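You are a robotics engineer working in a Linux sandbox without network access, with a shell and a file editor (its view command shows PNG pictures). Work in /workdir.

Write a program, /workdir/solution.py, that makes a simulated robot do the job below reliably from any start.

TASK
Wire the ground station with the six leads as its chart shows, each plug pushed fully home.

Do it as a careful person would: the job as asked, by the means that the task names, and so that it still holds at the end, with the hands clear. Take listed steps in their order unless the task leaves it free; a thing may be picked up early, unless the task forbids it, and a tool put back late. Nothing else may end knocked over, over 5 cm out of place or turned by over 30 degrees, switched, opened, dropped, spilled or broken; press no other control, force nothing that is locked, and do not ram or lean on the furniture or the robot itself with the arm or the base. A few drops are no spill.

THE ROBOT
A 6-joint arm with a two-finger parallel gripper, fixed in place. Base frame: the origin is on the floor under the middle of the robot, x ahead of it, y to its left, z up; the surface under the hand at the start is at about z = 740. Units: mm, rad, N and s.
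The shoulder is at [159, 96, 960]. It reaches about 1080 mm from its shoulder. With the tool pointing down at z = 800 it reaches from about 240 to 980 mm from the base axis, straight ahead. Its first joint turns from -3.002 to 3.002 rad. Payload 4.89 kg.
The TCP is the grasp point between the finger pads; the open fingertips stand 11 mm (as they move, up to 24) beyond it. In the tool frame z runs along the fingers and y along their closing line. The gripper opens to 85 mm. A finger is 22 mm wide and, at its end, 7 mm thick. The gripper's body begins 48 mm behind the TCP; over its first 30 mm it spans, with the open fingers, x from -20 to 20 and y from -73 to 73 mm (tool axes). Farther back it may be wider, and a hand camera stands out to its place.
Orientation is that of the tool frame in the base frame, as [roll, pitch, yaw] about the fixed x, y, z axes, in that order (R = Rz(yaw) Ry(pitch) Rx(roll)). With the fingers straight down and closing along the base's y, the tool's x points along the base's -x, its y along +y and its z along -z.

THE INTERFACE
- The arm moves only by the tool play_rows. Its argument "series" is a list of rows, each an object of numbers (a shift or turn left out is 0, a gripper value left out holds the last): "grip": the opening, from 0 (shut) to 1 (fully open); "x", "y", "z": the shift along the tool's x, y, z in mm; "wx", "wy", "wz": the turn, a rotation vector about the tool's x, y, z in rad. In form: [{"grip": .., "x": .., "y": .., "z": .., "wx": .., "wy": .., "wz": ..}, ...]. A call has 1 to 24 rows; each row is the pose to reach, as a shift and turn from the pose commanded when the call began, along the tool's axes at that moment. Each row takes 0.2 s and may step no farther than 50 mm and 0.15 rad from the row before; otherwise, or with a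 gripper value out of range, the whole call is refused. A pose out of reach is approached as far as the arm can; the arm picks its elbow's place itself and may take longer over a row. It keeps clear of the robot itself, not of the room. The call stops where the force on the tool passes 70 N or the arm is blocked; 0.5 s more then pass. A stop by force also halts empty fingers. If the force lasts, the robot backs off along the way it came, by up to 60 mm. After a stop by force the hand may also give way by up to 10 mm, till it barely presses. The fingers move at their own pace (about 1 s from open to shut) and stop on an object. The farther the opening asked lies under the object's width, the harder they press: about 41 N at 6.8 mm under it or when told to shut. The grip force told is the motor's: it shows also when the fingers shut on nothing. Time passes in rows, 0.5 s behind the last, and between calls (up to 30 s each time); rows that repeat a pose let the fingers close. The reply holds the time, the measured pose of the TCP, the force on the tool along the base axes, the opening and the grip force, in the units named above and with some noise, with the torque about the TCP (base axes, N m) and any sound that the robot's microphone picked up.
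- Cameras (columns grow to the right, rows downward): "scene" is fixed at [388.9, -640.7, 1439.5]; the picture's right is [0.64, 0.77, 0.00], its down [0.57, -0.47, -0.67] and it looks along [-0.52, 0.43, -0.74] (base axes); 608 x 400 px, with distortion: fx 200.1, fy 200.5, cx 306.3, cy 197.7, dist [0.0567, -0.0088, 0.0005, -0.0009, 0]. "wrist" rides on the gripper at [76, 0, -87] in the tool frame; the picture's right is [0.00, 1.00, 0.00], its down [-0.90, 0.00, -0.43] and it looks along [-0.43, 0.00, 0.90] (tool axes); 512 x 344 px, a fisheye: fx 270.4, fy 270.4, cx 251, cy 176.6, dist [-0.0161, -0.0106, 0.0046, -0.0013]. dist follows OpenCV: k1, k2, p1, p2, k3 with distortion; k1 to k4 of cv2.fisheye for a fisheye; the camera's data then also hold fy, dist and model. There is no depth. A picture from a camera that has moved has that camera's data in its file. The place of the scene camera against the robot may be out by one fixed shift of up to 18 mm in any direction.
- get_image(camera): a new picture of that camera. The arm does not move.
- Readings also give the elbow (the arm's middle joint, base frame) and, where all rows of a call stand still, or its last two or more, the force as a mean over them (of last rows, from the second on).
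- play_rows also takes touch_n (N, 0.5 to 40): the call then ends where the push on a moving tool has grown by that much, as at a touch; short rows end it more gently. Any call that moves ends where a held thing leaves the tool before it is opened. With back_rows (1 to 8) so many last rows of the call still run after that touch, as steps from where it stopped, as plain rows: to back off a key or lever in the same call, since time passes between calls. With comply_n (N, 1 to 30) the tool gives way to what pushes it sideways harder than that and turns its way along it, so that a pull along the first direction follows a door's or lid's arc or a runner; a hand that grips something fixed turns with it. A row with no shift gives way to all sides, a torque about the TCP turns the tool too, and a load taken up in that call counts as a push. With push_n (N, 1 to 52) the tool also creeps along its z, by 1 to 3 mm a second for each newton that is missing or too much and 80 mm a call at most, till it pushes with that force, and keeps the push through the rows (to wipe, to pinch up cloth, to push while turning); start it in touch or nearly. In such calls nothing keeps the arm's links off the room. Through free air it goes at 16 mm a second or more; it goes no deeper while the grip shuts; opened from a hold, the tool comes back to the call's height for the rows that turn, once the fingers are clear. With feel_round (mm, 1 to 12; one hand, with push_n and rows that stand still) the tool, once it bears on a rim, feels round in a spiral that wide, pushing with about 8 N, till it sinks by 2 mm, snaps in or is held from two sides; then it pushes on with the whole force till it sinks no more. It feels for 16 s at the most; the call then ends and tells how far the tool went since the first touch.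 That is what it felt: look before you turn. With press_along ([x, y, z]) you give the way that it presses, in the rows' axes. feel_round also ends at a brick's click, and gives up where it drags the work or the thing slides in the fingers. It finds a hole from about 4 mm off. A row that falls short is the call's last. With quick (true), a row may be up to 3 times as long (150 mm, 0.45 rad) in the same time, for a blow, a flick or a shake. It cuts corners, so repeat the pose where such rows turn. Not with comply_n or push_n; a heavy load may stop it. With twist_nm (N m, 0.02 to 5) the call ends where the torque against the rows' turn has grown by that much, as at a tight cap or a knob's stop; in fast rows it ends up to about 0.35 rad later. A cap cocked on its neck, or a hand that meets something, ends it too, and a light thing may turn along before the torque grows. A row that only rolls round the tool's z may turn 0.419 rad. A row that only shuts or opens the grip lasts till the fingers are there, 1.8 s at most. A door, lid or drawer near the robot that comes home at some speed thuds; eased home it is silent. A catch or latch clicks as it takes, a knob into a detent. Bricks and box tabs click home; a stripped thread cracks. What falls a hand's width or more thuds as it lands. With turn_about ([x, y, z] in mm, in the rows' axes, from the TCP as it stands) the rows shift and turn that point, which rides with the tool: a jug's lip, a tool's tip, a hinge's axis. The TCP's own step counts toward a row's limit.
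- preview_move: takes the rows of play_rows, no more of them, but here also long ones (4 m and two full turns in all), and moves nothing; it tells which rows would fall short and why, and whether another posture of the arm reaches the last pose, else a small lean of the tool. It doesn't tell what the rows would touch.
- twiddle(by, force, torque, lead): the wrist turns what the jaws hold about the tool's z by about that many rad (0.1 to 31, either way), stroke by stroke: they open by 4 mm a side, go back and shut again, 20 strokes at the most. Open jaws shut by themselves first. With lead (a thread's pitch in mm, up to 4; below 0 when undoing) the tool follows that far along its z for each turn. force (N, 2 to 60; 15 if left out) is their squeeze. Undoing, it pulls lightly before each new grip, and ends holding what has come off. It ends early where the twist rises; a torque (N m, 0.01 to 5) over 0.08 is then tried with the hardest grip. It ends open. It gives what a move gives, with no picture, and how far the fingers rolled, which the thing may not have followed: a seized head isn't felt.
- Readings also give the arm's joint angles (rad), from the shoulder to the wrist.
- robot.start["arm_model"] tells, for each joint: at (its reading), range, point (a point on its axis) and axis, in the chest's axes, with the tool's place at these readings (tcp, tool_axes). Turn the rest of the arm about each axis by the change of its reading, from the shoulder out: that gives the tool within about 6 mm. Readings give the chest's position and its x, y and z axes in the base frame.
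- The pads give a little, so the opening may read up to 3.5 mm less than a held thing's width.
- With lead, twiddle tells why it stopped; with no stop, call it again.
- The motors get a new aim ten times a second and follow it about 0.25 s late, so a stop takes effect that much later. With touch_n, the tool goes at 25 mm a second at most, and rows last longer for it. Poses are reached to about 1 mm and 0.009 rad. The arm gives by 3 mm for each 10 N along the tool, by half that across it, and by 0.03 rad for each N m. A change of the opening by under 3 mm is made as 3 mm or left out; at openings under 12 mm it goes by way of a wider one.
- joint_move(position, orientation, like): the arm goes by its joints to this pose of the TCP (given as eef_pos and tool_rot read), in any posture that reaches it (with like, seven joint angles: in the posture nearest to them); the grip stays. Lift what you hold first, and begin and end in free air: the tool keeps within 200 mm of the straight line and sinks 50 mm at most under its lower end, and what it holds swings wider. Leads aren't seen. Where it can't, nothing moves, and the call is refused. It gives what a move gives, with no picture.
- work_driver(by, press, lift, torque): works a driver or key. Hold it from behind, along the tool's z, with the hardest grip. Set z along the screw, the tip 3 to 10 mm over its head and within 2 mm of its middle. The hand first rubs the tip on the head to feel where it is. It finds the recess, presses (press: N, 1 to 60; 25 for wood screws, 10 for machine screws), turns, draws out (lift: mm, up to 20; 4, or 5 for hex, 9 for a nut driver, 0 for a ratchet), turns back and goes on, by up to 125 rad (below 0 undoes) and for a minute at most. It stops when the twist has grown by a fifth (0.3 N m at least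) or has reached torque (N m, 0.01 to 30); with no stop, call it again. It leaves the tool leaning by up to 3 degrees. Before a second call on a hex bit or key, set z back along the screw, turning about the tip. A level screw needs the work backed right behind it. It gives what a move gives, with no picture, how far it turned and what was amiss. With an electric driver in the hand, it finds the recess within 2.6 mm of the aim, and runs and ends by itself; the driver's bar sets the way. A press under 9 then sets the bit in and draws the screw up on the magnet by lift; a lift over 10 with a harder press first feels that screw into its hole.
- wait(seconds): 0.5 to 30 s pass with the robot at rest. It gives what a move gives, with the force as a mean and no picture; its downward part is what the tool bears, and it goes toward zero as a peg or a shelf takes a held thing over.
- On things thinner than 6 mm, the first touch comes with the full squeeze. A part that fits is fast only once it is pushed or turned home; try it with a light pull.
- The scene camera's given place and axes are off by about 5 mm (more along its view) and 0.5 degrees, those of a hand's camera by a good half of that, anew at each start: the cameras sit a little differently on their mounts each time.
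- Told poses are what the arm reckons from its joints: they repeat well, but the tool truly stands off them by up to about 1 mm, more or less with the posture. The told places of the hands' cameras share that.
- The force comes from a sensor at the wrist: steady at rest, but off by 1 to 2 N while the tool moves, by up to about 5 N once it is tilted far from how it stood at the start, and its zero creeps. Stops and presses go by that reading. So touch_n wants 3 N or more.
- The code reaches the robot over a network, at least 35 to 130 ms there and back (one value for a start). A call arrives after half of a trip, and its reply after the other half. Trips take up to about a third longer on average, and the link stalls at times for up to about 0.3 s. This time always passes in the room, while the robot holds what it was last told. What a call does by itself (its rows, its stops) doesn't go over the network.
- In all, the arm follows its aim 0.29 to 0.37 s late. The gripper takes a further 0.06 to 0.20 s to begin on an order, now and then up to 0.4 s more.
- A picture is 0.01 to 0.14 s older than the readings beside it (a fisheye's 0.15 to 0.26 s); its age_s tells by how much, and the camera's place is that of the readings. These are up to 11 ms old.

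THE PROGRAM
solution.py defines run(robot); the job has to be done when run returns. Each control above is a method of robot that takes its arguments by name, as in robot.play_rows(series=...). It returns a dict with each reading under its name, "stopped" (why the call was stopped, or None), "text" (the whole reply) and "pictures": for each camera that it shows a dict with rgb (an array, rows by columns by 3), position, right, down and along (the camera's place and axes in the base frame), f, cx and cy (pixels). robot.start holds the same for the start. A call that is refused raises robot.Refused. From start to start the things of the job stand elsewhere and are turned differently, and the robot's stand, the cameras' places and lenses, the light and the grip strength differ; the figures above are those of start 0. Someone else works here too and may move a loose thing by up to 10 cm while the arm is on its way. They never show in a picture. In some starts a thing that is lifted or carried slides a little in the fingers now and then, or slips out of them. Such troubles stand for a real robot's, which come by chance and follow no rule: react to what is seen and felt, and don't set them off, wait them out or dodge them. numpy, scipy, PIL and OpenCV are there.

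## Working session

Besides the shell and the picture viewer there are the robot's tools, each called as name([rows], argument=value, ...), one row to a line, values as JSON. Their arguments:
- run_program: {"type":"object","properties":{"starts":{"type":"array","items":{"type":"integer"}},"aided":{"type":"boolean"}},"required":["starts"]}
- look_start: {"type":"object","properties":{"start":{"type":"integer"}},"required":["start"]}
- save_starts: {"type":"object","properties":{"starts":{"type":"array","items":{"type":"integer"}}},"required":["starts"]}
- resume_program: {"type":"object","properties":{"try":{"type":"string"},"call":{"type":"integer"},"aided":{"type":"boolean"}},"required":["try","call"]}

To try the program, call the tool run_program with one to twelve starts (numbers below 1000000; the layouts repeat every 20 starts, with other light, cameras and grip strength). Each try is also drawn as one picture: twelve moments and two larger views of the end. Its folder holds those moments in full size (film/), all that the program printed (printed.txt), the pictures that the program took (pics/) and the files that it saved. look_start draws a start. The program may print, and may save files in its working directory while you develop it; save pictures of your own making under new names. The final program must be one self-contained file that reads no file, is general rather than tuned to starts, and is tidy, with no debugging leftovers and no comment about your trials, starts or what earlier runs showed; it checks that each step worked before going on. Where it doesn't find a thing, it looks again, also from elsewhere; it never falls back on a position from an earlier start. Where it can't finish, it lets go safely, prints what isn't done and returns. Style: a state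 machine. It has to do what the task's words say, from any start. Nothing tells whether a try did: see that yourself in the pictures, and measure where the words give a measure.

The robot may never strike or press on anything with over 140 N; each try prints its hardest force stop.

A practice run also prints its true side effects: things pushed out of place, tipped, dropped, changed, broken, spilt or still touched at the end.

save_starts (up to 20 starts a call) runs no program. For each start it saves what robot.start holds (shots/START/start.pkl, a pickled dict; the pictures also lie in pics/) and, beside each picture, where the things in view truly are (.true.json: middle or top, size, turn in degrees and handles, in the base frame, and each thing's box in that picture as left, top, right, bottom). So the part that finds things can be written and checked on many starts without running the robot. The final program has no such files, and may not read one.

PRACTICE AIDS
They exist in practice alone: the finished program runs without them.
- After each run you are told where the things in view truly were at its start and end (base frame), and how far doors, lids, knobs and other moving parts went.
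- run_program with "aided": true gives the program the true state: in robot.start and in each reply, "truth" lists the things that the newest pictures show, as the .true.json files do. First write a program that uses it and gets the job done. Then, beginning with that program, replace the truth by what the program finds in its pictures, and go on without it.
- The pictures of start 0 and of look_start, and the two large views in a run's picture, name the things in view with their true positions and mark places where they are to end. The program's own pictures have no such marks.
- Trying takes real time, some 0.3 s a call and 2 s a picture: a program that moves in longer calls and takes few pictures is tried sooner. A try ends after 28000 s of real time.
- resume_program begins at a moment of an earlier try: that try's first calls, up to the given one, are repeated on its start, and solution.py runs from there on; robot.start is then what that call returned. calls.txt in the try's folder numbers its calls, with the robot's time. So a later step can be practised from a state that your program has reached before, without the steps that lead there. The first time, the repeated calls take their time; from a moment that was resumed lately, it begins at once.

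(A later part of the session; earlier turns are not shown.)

```bash
cd /workdir; cat src/p2_station.py src/p3_plugs.py
```

```text
# ---------------------------------------------------------------- finding the station

CALIBRATION = [  # where along the row to look, the tool's tilts to try, its roll, the camera's distance
    (-150, (-0.2, 0, 0.2), 0, 235), (-370, (-0.2, 0, 0.2), 0, 235),
    (-400, (0.55, 0.4), 0, 240), (-120, (0.55, 0.4), 0, 240),
    (-200, (0.4,), 1.4, 240), (-280, (0.7, 0.55), 2.6, 230),
]


def lab(rgb):
    return cv2.cvtColor(rgb.astype(np.float32) / 255, cv2.COLOR_RGB2Lab)


def station_frame(modem, heading):
    return modem - UP * SOCKET_Z, turn(UP * heading)


def find_station(view, middle):
    """Match the row of units around that place: (score, the modem's socket, heading)."""
    cell = 3.0
    xs, ys = np.arange(-36, 48, cell), np.arange(-570, 36, cell)
    x, y = np.meshgrid(xs, ys, indexing="ij")
    model = np.full(x.shape + (3,), WOOD, np.uint8)
    for low, high, colour in UNITS:
        model[(y > low) & (y < high) & (x > UNIT_FRONT) & (x < UNIT_BACK)] = colour
    for place, kind in SOCKETS.values():
        model[np.hypot(x, y - place) < 7.5] = PAINT[kind]
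    model, image = (cv2.GaussianBlur(lab(i) * np.float32([0.4, 1, 1]), (0, 0), 1) for i in (model, view.rgb))
    middle = np.r_[middle[:2], TABLE_Z + SOCKET_Z]
    span = np.arange(-660, 660, cell)

    def match(heading):
        a, b = toward(heading), toward(heading + math.pi / 2)
        scores = cv2.matchTemplate(view.sample(image, grid(middle, a, b, span, span)), model,
                                   cv2.TM_CCOEFF_NORMED)
        _, score, _, (j, i) = cv2.minMaxLoc(scores)
        return score, middle + (span[i] - xs[0]) * a + (span[j] - ys[0]) * b, heading

    rough = max(map(match, np.radians(np.arange(0, 360, 5))), key=lambda m: m[0])[2]
    return max(map(match, rough + np.radians(np.arange(-3, 3.1, 0.5))), key=lambda m: m[0])


def find_ring(view, image, name, reach):
    """The pixel at the middle of an empty socket's coloured ring, or None."""
    cell, kind, place = 0.25, SOCKETS[name][1], socket_at(name)
    inside = np.all(np.abs(view.project(place) - view.centre) < view.centre - 20)
    if not inside or unit(view.pos - place)[2] < 0.45:
        return None
    x, y = np.abs(np.mgrid[-12:12.1:cell, -12:12.1:cell])
    if kind == BLUE:
        ring = (x < 6.3) & (y < 10) & ~((x < 3.3) & (y < 7))
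    else:
        ring = (np.hypot(x, y) < 7.5) & (np.hypot(x, y) > 3.9)
    channel = image @ np.float32({RED: (0, 1, 0), YELLOW: (0.5, 0, 1), BLUE: (0, 0, -1)}[kind])
    span = np.arange(-12 - reach, 12.1 + reach, cell)
    scores = cv2.matchTemplate(view.sample(channel, grid(place, X, Y, span, span)),
                               cv2.GaussianBlur(ring.astype(np.float32), (0, 0), 0.8 / cell),
                               cv2.TM_CCOEFF_NORMED)
    _, score, _, (j, i) = cv2.minMaxLoc(scores)
    if score < 0.72 or min(i, j) == 0 or max(i, j) == len(scores) - 1:
        return None
    di, dj = ((a - c) / (a - 2 * b + c) / 2 for a, b, c in (scores[i - 1:i + 2, j], scores[i, j - 1:j + 2]))
    return view.project(place + np.array([(i + di) * cell - reach, (j + dj) * cell - reach, 0]))


def calibrate(pictures, frame):
    """Fit the station's frame and the camera's mount to the rings in the pictures, or give None."""
    def unpack(x):
        return (frame[0] + x[:3], turn(UP * x[3] / 100) @ frame[1]), x[4:]

    def errors(x, rings):
        views = [View(picture, *unpack(x)) for picture in pictures]
        return np.concatenate([views[k].project(place) - pixel for k, place, pixel in rings]
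                              + [x[4:7] / 10, x[7:] / 2])

    x = np.zeros(10)
    for reach in (10, 3):
        rings = []
        for k, picture in enumerate(pictures):
            view, image = View(picture, *unpack(x)), lab(picture["rgb"])
            found = [(k, socket_at(name), find_ring(view, image, name, reach)) for name in SOCKETS]
            rings += [ring for ring in found if ring[2] is not None]
        if len(rings) < 15:
            return None
        fit = least_squares(errors, x, args=(rings,), loss="soft_l1", f_scale=0.5)
        x = fit.x
    return unpack(x) if np.median(np.abs(fit.fun)) < 0.5 else None


# ---------------------------------------------------------------- finding the plugs

SHADE = {RED: 0.4, YELLOW: 1.3, BLUE: 0.6}  # a plug's shaded sides show less colour, so it looks this much higher


@dataclass
class Plug:
    """The middle of a plug's body and its axes: toward the pin, across the width, across the thickness."""
    kind: str
    pos: np.ndarray
    rot: np.ndarray
    match: float = 0.0

    @property
    def axis(self):
        return self.rot[:, 0]

    def along(self, distance):
        return self.pos + self.axis * distance

    def __repr__(self):  # DEV
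        return "%s(%.1f %.1f %.1f h%.0f t%.0f r%.0f m%.2f)" % (self.kind[0], *self.pos, math.degrees(heading_of(self.axis)), math.degrees(math.asin(-self.axis[2])), math.degrees(math.atan(self.rot[2, 1] / self.rot[2, 2])), self.match)  # DEV


def plug_axes(heading, dip=0.0, roll=0.0):
    return turn(UP * heading) @ turn(Y * dip) @ turn(X * roll)


def unhidden(view):
    """1 where a picture shows the room, 0 on the fingers and in the lens's dark corners."""
    (pos, rot), opening = view.hand
    mask = np.zeros(view.rgb.shape[:2], np.uint8)
    cv2.circle(mask, view.centre.astype(int).tolist(), 268, 1, -1)
    for side in (-1, 1):
        rings = [np.array([[x * half, y * side, z] for x in (-1, 0, 1) for y in (inner - 1, outer + 1)])
                 for z, half, inner, outer in hand_sections(opening)]
        for pair in itertools.pairwise(rings):
            outline = view.project(np.vstack(pair) @ rot.T + pos).astype(np.int32)
            cv2.fillConvexPoly(mask, cv2.convexHull(outline), 0)
    return cv2.erode(mask, np.ones((7, 7), np.uint8)).astype(np.float32)


def crisp(rgb):
    """The picture with its grain smoothed and, if its edges are soft, sharpened."""
    rgb = rgb.astype(np.float32)
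    fine, coarse = (np.percentile(ndimage.gaussian_gradient_magnitude(rgb[..., 1], s), 99.5) for s in (0.7, 2))
    near, wide = (cv2.GaussianBlur(rgb, (0, 0), s) for s in (0.6, 1.5))
    return (near + (near - wide) * float(np.clip(7.5 - 3.5 * fine / coarse, 0, 2))).clip(0, 255)


def colours(view):
    """For each kind of lead, how much of each pixel has its colour, judged against the wood."""
    if view.colours is None:
        rgb = crisp(view.rgb)
        log = np.log(rgb + 12)
        a, b = log[..., 0] - log[..., 1], log[..., 1] - log[..., 2]
        wood = (rgb[..., 0] > 80) & (rgb[..., 0] < 245) & (a > 0.08) & (a < 0.34) & (b > 0.17) & (b < 0.45)
        a0, b0 = (np.median(a[wood]), np.median(b[wood])) if wood.sum() > 3000 else (0.2, 0.3)
        a, b = a - a0, b - b0
        lit = np.clip((rgb - 20) / 25, 0, 1)
        burnt = np.clip((rgb - 238) / 10, 0, 1)
        green = cv2.dilate(np.minimum(-0.22 - a, b + 0.25).clip(0) * (1 - burnt[..., 0]), np.ones((5, 5), np.uint8))
        yellow = b - 1.5 * np.maximum(a, -0.16 * (1 - burnt[..., 0])) - 3 * green
        yellow = (yellow - 0.07) * (1 + burnt[..., 0])
        around = cv2.medianBlur(view.rgb, 41).astype(np.float32)
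        shine = np.maximum((185 - rgb[..., 2]) / 25, (243 - around[..., 1]) / 8 * (around[..., 0] > 220) * (rgb[..., 2] < 240))
        yellow = np.maximum(yellow, 0.35 * np.clip((rgb[..., 1] - 248) / 4, 0, 1) * shine.clip(0, 1))
        signals = {RED: ((a - 0.5 * b.clip(0) - burnt[..., 0] * b.clip(None, 0) - 0.1) * lit[..., 0], 0.25),
                   YELLOW: (yellow * lit[..., 0], 0.19),
                   BLUE: ((-a - b - 0.5) * lit[..., 2], 0.25)}
        view.colours = {}
        for kind, (signal, faint) in signals.items():
            peak = cv2.dilate(signal, np.ones((5, 5), np.uint8))
            view.colours[kind] = np.clip(signal / np.clip(peak, faint, 2.2 * faint), 0, 1).astype(np.float32)
        view.open = unhidden(view)
    return view.colours


def seen(views, kind, points):
    """Per view, the lead's colour at a 2-d array of points; NaN where the view doesn't show them."""
    values = [view.sample(colours(view)[kind], points) for view in views]
    return np.array([np.where(view.sample(view.open, points) > 0.99, value, np.nan)
                     for view, value in zip(views, values)])


def covered(views, kind, points):
    """The share of these points at which every view shows the lead's colour."""
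    return float(np.ma.masked_invalid(seen(views, kind, points)).min(0).filled(0).mean())


def outline_gap(kind, pos, rot, origins, rays):
    """By how much each ray misses the coloured part of a plug (below 0: it hits)."""
    r = rays @ rot
    o = (origins - pos) @ rot
    slant = np.abs(r)
    across = np.sqrt(np.maximum(1 - r * r, 1e-4))
    gaps = []
    body = np.array([BODY, WIDTH[kind] - 0.6, THICKNESS[kind] - 0.6]) / 2
    for middle, half, rounding in ((0, body - 2, 2), (-BODY / 2 - 2, (2, 0, 0), 3.4), (-BODY / 2 - 10, (7, 0, 0), 2.2)):
        reach = slant @ np.array([[0, half[2], half[1]], [half[2], 0, half[0]], [half[1], half[0], 0]])
        gap = (np.abs(np.cross(o - X * middle, r)) - reach) / across
        gaps.append(gap.max(1) - rounding)
    return np.min(gaps, 0)


class Outline:
    """The pixels round a place in several views, to which the outline of a plug is fitted."""

    def __init__(self, views, kind, place):
        self.kind, self.weights, parts = kind, [], []
        for view in views:
            image, distance = colours(view)[kind], norm(place - view.pos)
            size = distance / view.focal[0]
            span = np.arange(-30 / size, 30 / size, max(1, round(0.9 / size))).round()
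            pixels = (view.project(place).round() + np.dstack(np.meshgrid(span, span))).reshape(-1, 2)
            pixels = pixels[np.all((pixels >= 0) & (pixels < image.shape[::-1]), 1)]
            column, row = pixels.astype(int).T
            keep = view.open[row, column] > 0
            shown = view.sample(view.open, grid(place, X, Y, (-7, 0, 7), (-7, 0, 7))).mean()
            if shown > 0.8 and distance < 520:
                n = keep.sum()
                self.weights.append(distance ** -2)
                parts.append((np.tile(view.pos, (n, 1)), view.ray(pixels[keep]), image[row, column][keep],
                              np.full(n, 0.25 + 0.4 * size), np.full(n, len(parts))))
        self.views = len(parts)
        if parts:
            self.origins, self.rays, self.values, self.blur, self.index = map(np.concatenate, zip(*parts))

    def gap(self, pos, rot, keep=slice(None)):
        return outline_gap(self.kind, pos, rot, self.origins[keep], self.rays[keep])

    def match(self, pos, rot, keep=slice(None)):
        """The colour inside the outline less that just outside it: 1 is a perfect match."""
        gap, values, index = self.gap(pos, rot, keep), self.values[keep], self.index[keep]
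        inside, outside = (np.bincount(index, values * zone, self.views) / (np.bincount(index, zone, self.views) + 1)
                           for zone in (gap < -0.4, (gap > 1) & (gap < 4.5)))
        best = np.argsort(inside - outside)[self.views > 2:]
        return float(np.average((inside - outside)[best], weights=np.take(self.weights, best)))

    def fit(self, pos, rot, free=np.eye(6)):
        """Shift and turn a plug, in the ways that the rows of free allow, till its outline fits."""
        def place(x):
            x = x @ free
            return pos + x[:3], turn(x[3:] / 12) @ rot

        def errors(x):
            cover = 0.5 - 0.5 * np.tanh(self.gap(*place(x), keep) / (2 * blur))
            return np.r_[cover - self.values[keep], 0.1 * x]

        for reach, soft in ((8, 1.0), (4, 0.0)):
            keep = np.flatnonzero(self.gap(pos, rot) < reach)
            blur = self.blur[keep] + soft
            pos, rot = place(least_squares(errors, np.zeros(len(free)), loss="soft_l1", f_scale=0.3,
                                           ftol=1e-3, max_nfev=12).x)
        return Plug(self.kind, pos, rot, self.match(pos, rot))

    def search(self, place):
        """The plug that best explains the pixels, however it is turned."""
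        rough = slice(None, None, 5)
        turns = [plug_axes(heading, dip) for dip in (-0.5, 0, 0.5, 1.0, 1.45)
                 for heading in np.arange(0, math.tau, math.tau / 16)]
        rot = max(turns, key=lambda r: self.match(place, r, rough))
        best = self.fit(place, rot)
        others = [best.rot @ HALF_TURN, best.rot @ turn(X * (math.pi / 2 if self.kind == BLUE else math.pi / 4))]
        return max([best] + [self.fit(best.pos, r) for r in others], key=lambda plug: plug.match)


def thick_places(views, kind):
    """Points in space where several views show a patch of the colour that is thicker than a cord."""
    heights = np.arange(5.0, 120, 3)
    places = []
    for view in views:
        thick = cv2.distanceTransform((colours(view)[kind] * view.open > 0.5).astype(np.uint8), cv2.DIST_L2, 5)
        ridge = cv2.GaussianBlur(thick, (0, 0), 2.5)
        rows, columns = np.nonzero((ridge == cv2.dilate(ridge, np.ones((9, 9), np.uint8))) & (thick > 2))
        for row, column in zip(rows, columns):
            ray = view.ray(np.array([column, row], float))
            line = view.pos + ray * ((heights - view.pos[2]) / ray[2])[:, None]
            distance = norm(line[0] - view.pos)
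            if ray[2] > -0.3 or distance > 520 or not 3.6 < thick[row, column] * distance / view.focal[0] < 15:
                continue
            patch = line[:, None] + np.array([[0, 0, 0], [3, 0, 0], [-3, 0, 0], [0, 3, 0], [0, -3, 0]])
            others = np.ma.masked_invalid(seen([v for v in views if v is not view], kind, patch).mean(2))
            scores = (others.mean(0) - 0.15 / np.maximum(others.count(0), 1)).filled(0) - heights * 0.002
            scores[~may_hold_plug(line)] = 0
            if scores.max() > 0.4:
                places.append((scores.max(), line[scores.argmax()]))
    return [place for _, place in sorted(places, key=lambda p: -p[0])]


def may_hold_plug(points):
    """Whether these points lie on the bench, outside the units and not right on a socket."""
    x, y, z = points.T
    in_unit = (x > UNIT_FRONT - 2) & (x < UNIT_BACK + 2) & (y > UNITS[-1][0]) & (y < UNITS[0][1]) & (z < SOCKET_Z + 2)
    behind = (x > 30) & (z > 60) | (x > 75) & (y > -560)
    return (x > -335) & (x < 200) & (y > -800) & (y < 130) & ~in_unit & ~behind


def settle(outline, plug):
    """Refit a plug that is all but flat on the table as lying there; else allow for its shaded sides."""
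    on_edge = plug.kind == BLUE and abs(plug.rot[2, 1]) > 0.7
    height = (WIDTH if on_edge else THICKNESS)[plug.kind] / 2
    plug = Plug(plug.kind, plug.pos - UP * SHADE[plug.kind], plug.rot, plug.match)
    if plug.pos[2] > height + 1.8 or not -0.05 < plug.axis[2] < 0.14:
        return plug
    rot = plug_axes(heading_of(plug.axis), 0, on_edge * math.pi / 2)
    flat = outline.fit(np.r_[plug.pos[:2], height], rot, np.eye(6)[[0, 1, 5]])
    return flat if flat.match > plug.match - 0.06 else plug


def overlap(a, b):
    return np.all(np.abs((a.pos - b.pos) @ b.rot) < (BODY - 2, 8, 14))


def find_plugs(views, kind, near=None):
    """The plugs of a kind that the views show, best first. Colour ahead of the shoulder counts against one."""
    plugs, tried = [], []
    for place in thick_places(views, kind):
        if near is not None and norm(place - near) > 50:
            continue
        if any(norm(place - plug.pos) < 15 for plug in plugs) or any(norm(place - p) < 6 for p in tried):
            continue
        tried.append(place)
        outline = Outline(views, kind, place)
        if outline.views < 2:
            continue
        plug = settle(outline, outline.search(place))
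        plug.match -= 0.2 * covered(views, kind, grid(plug.pos, plug.axis, plug.rot[:, 1], (18, 21), (-2, 0, 2)))
        inside = may_hold_plug(np.array([plug.along(-10), plug.along(10)])).all()
        if inside and plug.pos[2] > 0 and plug.match > (0.47 if plug.pos[2] < 16 else 0.6):
            plugs.append(plug)
    plugs.sort(key=lambda plug: -plug.match)
    return [plug for i, plug in enumerate(plugs) if not any(overlap(plug, other) for other in plugs[:i])]


def slide_of(view, plug, width):
    """How far a held plug has slid toward its pin, by the two ends of its body; None if they aren't seen."""
    cell, across = 0.25, plug.rot[:, 2] * np.sign(plug.rot[:, 2] @ (view.pos - plug.pos))
    face = plug.pos + across * ((WIDTH[plug.kind] + THICKNESS[plug.kind] - width) / 2 - 0.7)
    span = np.arange(-30, 30.1, cell)
    strip = view.sample(view.rgb.astype(np.float32), grid(face, plug.axis, plug.rot[:, 1], span, np.linspace(-1.5, 1.5, 7)))
    log, length = np.log(strip.mean(1) + 10), round((BODY - 1) / cell)
    tint = log @ {RED: (1, -0.5, -0.5), YELLOW: (0.5, 0.5, -1), BLUE: (-1, 0, 1)}[plug.kind]
    falls = -ndimage.gaussian_filter1d([tint.clip(-0.2), log.mean(1)], 0.75 / cell, order=1) / cell
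    shoulder, rear = falls[0, length:], falls[1, :-length]
    best = np.argmax((np.sqrt(shoulder.clip(0)) + np.sqrt(rear.clip(0))) * (shoulder > 0.08))
    return span[best] + (BODY - 1) / 2 if shoulder[best] > 0.08 else None


def rise_of(views, name):
    """About how high a plug stands over its seat in that socket, or None if the socket is empty."""
    kind, upright = SOCKETS[name][1], plug_axes(math.pi, math.pi / 2)
    outline = Outline(views, kind, seat_of(name))
    if not outline.views:
        return 0.0
    if outline.match(seat_of(name), upright) < 0.36 and any(
            find_ring(view, lab(view.rgb), name, 2) is not None for view in views):
        return None
    return outline.fit(seat_of(name), upright, np.eye(6)[2:3]).pos[2] - seat_of(name)[2] + 4 * (kind == BLUE)


# ---------------------------------------------------------------- following a cord

STRIDE = 6.0
BENDS = np.array([(0, 0)] + [(bend * math.cos(a), bend * math.sin(a)) for bend, n in ((0.13, 6), (0.33, 8))
                             for a in np.arange(n) * math.tau / n])


def follow_cord(views, plug, length):
    """Stride by stride, the likeliest courses of a plug's cord, best first, and how badly they fit."""
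    paths, ways, costs = plug.along(-BODY / 2 - RELIEF)[None, None], -plug.axis[None], np.zeros(1)
    for _ in range(round(length / STRIDE)):
        side = np.cross(ways, (0.13, 0.21, 1))
        side /= np.linalg.norm(side, axis=1, keepdims=True)
        ways = ways[:, None] + BENDS @ np.stack([side, np.cross(ways, side)], 1)
        ways /= np.linalg.norm(ways, axis=2, keepdims=True)
        points = paths[:, None, -1] + ways * STRIDE
        shown = seen(views, plug.kind, points)
        support = (np.nansum(shown, 0) + 0.1) / (np.isfinite(shown).sum(0) + 0.6)
        costs = (costs[:, None] + (1 - support) ** 2 + 2.5 * (BENDS ** 2).sum(1) + 9 * (points[..., 2] < 0)).ravel()
        order = np.argsort(costs)
        cells = np.dstack([points / 2.5, ways / 0.3]).reshape(-1, 6)[order].round().astype(int)
        keep = order[np.sort(np.unique(cells @ 211 ** np.arange(6), return_index=True)[1])[:400]]
        paths = np.concatenate([paths[keep // len(BENDS)], points.reshape(-1, 1, 3)[keep]], 1)
        ways, costs = ways.reshape(-1, 3)[keep], costs[keep]
        yield paths, costs / (paths.shape[1] - 1)


def cord_of(views, plug, others):
    """Where a plug's cord goes: (the other plug that it ends at or None, whether it starts along the table)."""
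    flat = False
    for paths, costs in follow_cord(views, plug, CORD_LENGTH + 2 * STRIDE):
        length = (paths.shape[1] - 1) * STRIDE
        if length == 25 * STRIDE:
            flat = paths[0, :, 2].max() < 10 and costs[0] < 0.17
        for other in others if length > CORD_LENGTH - 2 * STRIDE else []:
            there = np.linalg.norm(paths[:, -1] - other.along(-BODY / 2 - RELIEF), axis=1) < 7
            if other is not plug and np.any(there & ((paths[:, -1] - paths[:, -2]) @ other.axis > 0.8 * STRIDE)):
                return other, flat
    return None, flat
```

```bash
cd /workdir; cat src/p4_plan.py
```

```text
# ---------------------------------------------------------------- planning

FIXTURES = [  # boxes (low corner, high corner) that the hand keeps out of
    ((-900, -1500, -100), (900, 900, 0)),                                  # table
    ((-38, -572, 0), (52, 38, 7)),                                         # board
    ((UNIT_FRONT, UNITS[-1][0], 0), (UNIT_BACK, UNITS[0][1], SOCKET_Z)),   # units
    ((40, -128, 0), (78, 10, 120)),                                        # aerials
    ((35, -560, 0), (72, -438, 118)),                                      # screen
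    ((80, -540, 0), (400, 10, 100)),                                       # chart
    ((105, -540, 0), (400, 10, 200)),
    ((135, -540, 0), (400, 10, 300)),
    ((330, -1500, 0), (900, 900, 900)),                                    # wall
]
PICK_GAPS, RELEASE_GAP = (16.0, 8.0), 9.0  # how much wider than the plug the fingers open
TRAVEL_Z = 280.0  # above the loops of the leads
HANG_Z = 560.0    # a lead that is held this high hangs free, and any that lay across it has slid off
TRAIL = 40.0      # its free plug comes down this far to the side of the hand
LIFT = 35.0


@functools.cache
def hand_points(opening):
    """Points of the hand in the tool frame, each with the room that it needs."""
    points = []
    for near, far in itertools.pairwise(np.array(hand_sections(opening))):
        for z, x, inner, outer in np.linspace(near, far, 4, endpoint=False):
            room = 0.5 + min(5, 0.12 * (FINGER_END - z))
            points += [(x * a, y * b, z, room) for a in (-1, 0, 1) for b in (-1, 1)
                       for y in np.linspace(inner, outer, 2 if z > -15 else 4)]
    points += [(0, 0, z, 46) for z in range(-110, -220, -25)]
    points += [(0, 0, -242, 66), (82, 0, -100, 30), (55, 0, -112, 16)]
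    points += [(-48, y, z, 14) for y in (-12, 12) for z in (-82, -108)]
    return np.array(points)


def clearance(points, room, boxes):
    low, high = boxes[:, 0, None], boxes[:, 1, None]
    outside = np.maximum(low - points, points - high)
    return (np.linalg.norm(outside.clip(0), axis=-1) + outside.max(-1).clip(None, 0)).min(0) - room


@dataclass
class Grasp:
    """A pose of the tool, the plug as it then sits in the tool frame, and the opening on it and before."""
    pose: tuple
    held: Plug
    width: float
    opening: float
    cost: float
    slack: float = 1.5

    def explains(self, opening):
        return self.width - 2.5 < opening < self.width + self.slack


@dataclass
class Plan:
    """How a plug is taken and carried: to a socket, with the tool turned by lean, or to a spot on the table."""
    grasp: Grasp
    cost: float
    lean: float = None
    landing: np.ndarray = None  # where the lead's free plug comes to lie
    others: list = None         # the plugs of the other leads
    spot: Plug = None


def tool_for(held, pos, rot):
    """The tool's pose that puts the held plug at pos, turned by rot."""
    tool = rot @ held.rot.T
    return pos - tool @ held.pos, tool


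def over_socket(held, name, lean, height):
    """The tool's pose, pointing toward the heading lean, with the pin's tip at that height over the socket."""
    return tool_for(held, seat_of(name) + UP * (height + PIN[held.kind]), plug_axes(lean + math.pi, math.pi / 2))


def approach_of(pose):
    """The way in to a grasp: a pose to look from, one just over the plug, and the grasp."""
    return [shifted(pose, UP * 20 - pose[1][:, 2] * 80), shifted(pose, UP * 12 - pose[1][:, 2] * 10), pose]


def withdrawal(pose):
    """The way out from a seated plug: back along the fingers, then toward the front."""
    first = shifted(pose, UP * 8 - pose[1][:, 2] * 40)
    return [first, shifted(first, UP * 15 - X * 40)]


def make_grasp(plug, slope, skew=0.0, roll=0.0, gap=PICK_GAPS[0], camera_ahead=True, floor=0.0):
    """Fingers at that slope to the plug, from behind it; the plug turns by skew and roll as they shut."""
    dip = math.asin(np.clip(-plug.axis[2], -1, 1))
    rot = plug_axes(heading_of(plug.axis), dip) @ turn(UP * skew) @ turn(X * roll)
    on_edge = plug.kind == BLUE and abs(plug.rot[:, 1] @ rot[:, 2]) > 0.6
    width, height = (THICKNESS[BLUE], WIDTH[BLUE]) if on_edge else (WIDTH[plug.kind], THICKNESS[plug.kind])
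    tool = rot @ turn(Y * (slope - math.pi / 2)) @ np.diag([1.0, -1, -1])
    side = 1 if slope < math.pi / 2 else -1
    back = side * min(2.5 + 2 * FINGER_HALF * math.sin(slope) - BODY / 2, 11)
    pos = plug.pos - rot[:, 0] * back - rot[:, 2] * max(height / 2, 6) - tool @ [-side * FINGER_HALF, 0, FINGER_END]
    lowest = (pos[2] + tool[2, 2] * FINGER_END - abs(tool[2, 0]) * FINGER_HALF
              - abs(tool[2, 1]) * ((width + gap) / 2 + 7))
    pos = pos + rot[:, 2] * max(0, floor + 1 - lowest) / max(rot[2, 2], 0.5)
    if not camera_ahead:
        tool = tool @ HALF_TURN
    held = Plug(plug.kind, (plug.pos - pos) @ tool, tool.T @ rot)
    depth = (plug.pos - pos - tool @ [-side * FINGER_HALF * (1 if camera_ahead else -1), 0, FINGER_END]) @ rot[:, 2]
    return Grasp((pos, tool), held, width, width + gap, 0.7 * max(0, 4 - depth) + 20 * (depth < -2.5))


class Planner:
    """Chooses grasps and paths that keep the hand and wrist clear of the station."""

    def __init__(self, arm, plugged, views, plugs):
        self.arm, self.kin, self.views, self.plugs = arm, arm.kin, views, plugs
        standing = [(socket_at(name) - (7, 8, 0), socket_at(name) + (7, 8, BODY + RELIEF)) for name in plugged]
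        self.boxes = np.array(FIXTURES + standing, float)

    def hand_fits(self, poses, opening):
        hand = hand_points(opening)
        return all(clearance(hand[:, :3] @ rot.T + pos, hand[:, 3], self.boxes).min() >= 0 for pos, rot in poses)

    def arm_fits(self, poses):
        """Whether the joints can follow the poses, with the wrist clear."""
        q = self.kin.solve(*poses[0])
        for pose in poses:
            q = q if q is None else self.kin.follow(q, *pose)
            if not self.kin.allows(q) or clearance(self.kin.forward(q)[2][3:5], 62, self.boxes).min() < 0:
                return False
        return True

    def clear_path(self, corners, opening):
        """The poses through the corners if the hand and wrist stay clear on them, else None."""
        path = self.kin.through(corners, 25)
        return path if path and self.hand_fits(path[2::2], opening) and self.arm_fits(path[::2]) else None

    def allows(self, grasp, corners):
        """Whether the plug can be fetched and carried through the corners, as the robot itself judges too."""
        way_in = approach_of(grasp.pose)
        path = self.clear_path([grasp.pose] + corners, grasp.width)
        if path is None or not self.arm_fits(way_in + path[:4]):
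            return False
        travel = self.kin.through([self.arm.aim] + self.arm.overhead(way_in[0]))
        return travel is not None and self.arm.reaches(travel[::6] + way_in * 3 + path[::2] + path[-1:])

    def clutter(self, points):
        """How much of these points on the table is covered by leads."""
        return sum(covered(self.views, kind, points) for kind in PAINT)

    def cords_beside(self, middle, heading, half_length, width, opening):
        """How much of the table is covered by leads where the fingertips come down and shut."""
        side = np.arange(width / 2 + 3, opening / 2 + 9, 1.5)
        return self.clutter(grid(np.r_[middle[:2], CORD / 2], toward(heading), toward(heading + math.pi / 2),
                                 np.arange(-half_length, half_length + 1, 2.0), np.r_[-side, side]))

    def meets_plug(self, grasp, plug):
        """Whether the fingers would meet another plug as they come down or shut."""
        pos, rot = grasp.pose
        points = np.array([(x, side * y, FINGER_END - up) for up in range(0, 21, 5) for x in np.linspace(-11, 11, 5)
                           for y in np.linspace(grasp.width / 2 + 1, grasp.opening / 2 + 7 + up / 5, 5)
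                           for side in (-1, 1)]) @ rot.T + pos
        for other in self.plugs:
            if other.match > 0.55 and 8 < norm(other.pos - plug.pos) and norm(other.pos - pos) < 80:
                half = np.array([BODY, WIDTH[other.kind], THICKNESS[other.kind]]) / 2
                boxes = np.array([(-half, half), ((-half[0] - RELIEF, -3, -3), (half[0] + PIN[other.kind], 3, 3))])
                if clearance((points - other.pos) @ other.rot, 0.5, boxes).min() < 0:
                    return True
        return False

    def grasps(self, plug, slopes, sides, chance):
        """The grasps with room for the hand, about the best first. Chance varies them from try to try."""
        @functools.cache
        def clutter(skew, from_front, gap):
            heading = heading_of(plug.axis) + skew
            middle = plug.pos + toward(heading) * (7 if from_front else -7)
            return self.cords_beside(middle, heading, 8, WIDTH[plug.kind], WIDTH[plug.kind] + gap)

        options = [(abs(slope - slopes[0]) * 4 + abs(skew) * 5 + abs(roll) * 7 + (PICK_GAPS[0] - gap) / 5
                    + 12 * clutter(skew, slope > math.pi / 2, gap) + chance(), slope, skew, roll, gap, ahead)
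                   for slope in slopes for skew in (0, 0.07, -0.07, 0.15, -0.15, 0.3, -0.3)
                   for roll in (0, 0.15, -0.15, 0.35, -0.35) for gap in PICK_GAPS for ahead in sides]
        for cost, slope, skew, roll, gap, ahead in sorted(options):
            over_cords = clutter(skew, slope > math.pi / 2, gap) > 0.04
            for floor in (CORD - 0.7, 7, SOCKET_Z) if over_cords else (0, CORD, 7, SOCKET_Z):
                grasp = make_grasp(plug, slope, skew, roll, gap, ahead, floor)
                if grasp.cost < 20 and self.hand_fits(approach_of(grasp.pose)[::-1], grasp.opening):
                    if not self.meets_plug(grasp, plug) and self.arm_fits(approach_of(grasp.pose)):
                        grasp.cost += cost
                        yield grasp
                    break

    def cord_grasps(self, plug, chance):
        """The grasps on the cord behind a plug, with the fingers straight down."""
        *_, (paths, _) = follow_cord(self.views, plug, 130)
        for i in range(2, len(paths[0]) - 2):
            point, heading = paths[0, i], heading_of(paths[0, i - 2] - paths[0, i + 2])
            pos = np.r_[point[:2], max(point[2] - 9, 0.7) + FINGER_END]
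            cost = 5 + i / 5 + 30 * self.cords_beside(point, heading, 11, CORD, CORD + 10)
            for tool in (tool_frame(heading, 0), tool_frame(heading + math.pi, 0)):
                held = Plug(plug.kind, (plug.pos - pos) @ tool, tool.T @ plug_axes(heading_of(plug.axis)))
                grasp = Grasp((pos, tool), held, CORD, CORD + 10, cost + chance(), slack=4)
                way_in = approach_of(grasp.pose)
                if self.hand_fits(way_in, grasp.opening) and not self.meets_plug(grasp, plug) and self.arm_fits(way_in):
                    yield grasp

    def leans(self, grasp, name):
        """The headings, best first, from which the hand can push the plug into the socket and get away."""
        if grasp.held.kind != BLUE:
            leans = (0, 0.2, -0.2, 0.4, -0.4, 0.7, -0.7)
        elif grasp.width == WIDTH[BLUE]:
            leans = (0,)
        else:
            leans = np.array([-1, 1]) * way_along(name) * math.pi / 2
        for lean in leans:
            down = [over_socket(grasp.held, name, lean, height) for height in (12, -PIN[grasp.held.kind])]
            down += withdrawal(down[-1])
            if self.hand_fits(down, grasp.width + RELEASE_GAP) and self.arm_fits(down):
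                yield lean

    def way_to_socket(self, held, name, lean):
        """The last corners of every carry: in from the front, which pushes the loops of other leads back."""
        hover = over_socket(held, name, lean, 12)
        return [shifted(hover, UP * 14 - X * 55), hover]

    def landing(self, name, others):
        """Where near a socket the free plug of a hanging lead comes down clear of those plugs, and the cost."""
        lines = np.array([other.along(d) for other in others for d in range(20, -180, -20)] + [UP * 999])

        def cost(place):
            gaps = np.linalg.norm(lines - place, axis=1)
            return np.exp(-(gaps / 45) ** 2).sum() + ((place[1] - middle) / 70) ** 2 + max(0, place[1] + 80) / 10
        middle = SOCKETS[name][0] - TRAIL * way_along(name)
        best = min((np.array([-135, middle + shift, 6]) for shift in range(-100, 101, 10)), key=cost)
        return best, cost(best)

    def hangs(self, start, name, landing):
        """Ways to lift a whole lead till it hangs, and to let it down with its free plug at the landing."""
        way = way_along(name)
        y = landing[1] + TRAIL * way
        for x, tilt, z in ((-180, 0.6, HANG_Z), (-165, 0.35, HANG_Z), (-135, 0.2, HANG_Z - 50)):
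            top = self.kin.raised(start, np.array([np.clip(start[0][0], -190, x + 15), min(start[0][1], -40), z]))
            rot = tool_frame(self.kin.bearing(np.array([x, y, 0])), tilt)
            yield [top, (np.array([x, y, z]), rot @ turn(UP * 1.6 * way)),
                   (np.array([x + 15, y, 210]), rot @ turn(UP * 1.2 * way))]

    def swings(self, start, name, lean):
        """Ways to turn the free plug of a lead upright, within the reach of its cord."""
        y = (start[0][1] + SOCKETS[name][0]) / 2
        for x, tilt in ((-125, 0.5), (-100, 0.25)):
            yield [(np.array([x, y, 115]), tool_frame(lean * 0.7, tilt))]

    def ways(self, held, start, name, lean, landing):
        """The ways to carry a plug from start to its socket; without a landing, its other end is in."""
        for way in self.swings(start, name, lean) if landing is None else self.hangs(start, name, landing):
            yield way + self.way_to_socket(held, name, lean)

    def direct(self, plug, name, anchored, chance):
        """The plan to take a plug to its socket at one go, or None. anchored: its other end is in."""
        others = [other for other in self.plugs if other is not plug]
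        partner = None if anchored else cord_of(self.views, plug, [p for p in others if p.kind == plug.kind])[0]
        others = [other for other in others if other is not partner]
        landing, crowding = (None, 0) if anchored else self.landing(name, others)
        tried = 0
        for grasp in itertools.islice(self.grasps(plug, np.radians([54, 49, 58, 44, 38, 32]), (True,), chance), 60):
            lifted = shifted(grasp.pose, UP * LIFT)
            for lean in itertools.islice(self.leans(grasp, name), 2):
                for way in self.ways(grasp.held, lifted, name, lean, landing):
                    if self.allows(grasp, [lifted] + way):
                        return Plan(grasp, grasp.cost + 0.3 * lean ** 2 + crowding, lean, landing, others)
                    tried += 1
            if tried > 40:
                break
        return None

    def spots(self, plug, anchor):
        """Free places on the table, best first, from which a plug can be taken to a socket."""
        spots = []
        for x, dy, heading in itertools.product((-110, -145, -180), range(-120, 121, 30), np.arange(-8, 8) * math.pi / 8):
            y = np.clip((plug.pos if anchor is None else anchor)[1] + dy, -640, -30)
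            spot = Plug(plug.kind, np.array([x, y, THICKNESS[plug.kind] / 2]), plug_axes(heading))
            cost = norm(spot.pos - plug.pos) / 80 + abs(wrap(heading - heading_of(plug.axis)))
            if anchor is not None:
                away = (spot.pos - anchor) * (1, 1, 0)
                cost += abs(norm(away) - 190) / 25 + 2.5 * abs(wrap(heading - heading_of(away)))
            if norm(spot.pos - plug.pos) > 30 or spot.axis @ plug.axis < 0.8:
                spots.append((cost, spot))

        def crowding(spot):
            points = grid(spot.pos * (1, 1, 0.4), spot.axis, spot.rot[:, 1], np.arange(-40, 30, 3.0), np.arange(-24, 25, 3.0))
            return 15 * self.clutter(points)
        spots = sorted(spots, key=lambda s: s[0])[:60]
        return [spot for _, spot in sorted(spots, key=lambda s: s[0] + crowding(s[1]))]

    def way_to_spot(self, held, start, spot):
        """Corners from start over to where the held plug lies just above the spot."""
        pos, rot = tool_for(held, spot.pos, spot.rot)
        lowest = pos[2] + rot[2, 2] * FINGER_END - abs(rot[2, 0]) * FINGER_HALF
        end = (pos + UP * max(1.5, 2 - lowest), rot)
        return [shifted(start, UP * LIFT), shifted(end, UP * max(LIFT, start[0][2] - end[0][2])), end]

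    def restage(self, plug, anchor, chance, failures):
        """The plan to lay a plug down where it is easier to take, or None. After failures, its cord is taken."""
        slopes = np.radians([80, 65, 52, 100, 115, 130, 40])
        grasps = list(itertools.islice(self.grasps(plug, slopes, (True, False), chance), 8))
        for grasp in grasps:
            grasp.cost += 2 * failures + 20 * max(0, 0.65 - plug.match)
        grasps += sorted(self.cord_grasps(plug, chance), key=lambda grasp: grasp.cost)[:4]
        grasps.sort(key=lambda grasp: grasp.cost)
        for spot in self.spots(plug, anchor)[:25 * bool(grasps)]:
            again = make_grasp(spot, 0.9)
            if self.hand_fits(approach_of(again.pose), 30) and self.allows(again, [shifted(again.pose, UP * LIFT)]):
                for grasp in grasps:
                    if self.allows(grasp, self.way_to_spot(grasp.held, grasp.pose, spot)):
                        return Plan(grasp, grasp.cost + 8, spot=spot)
        return None
```

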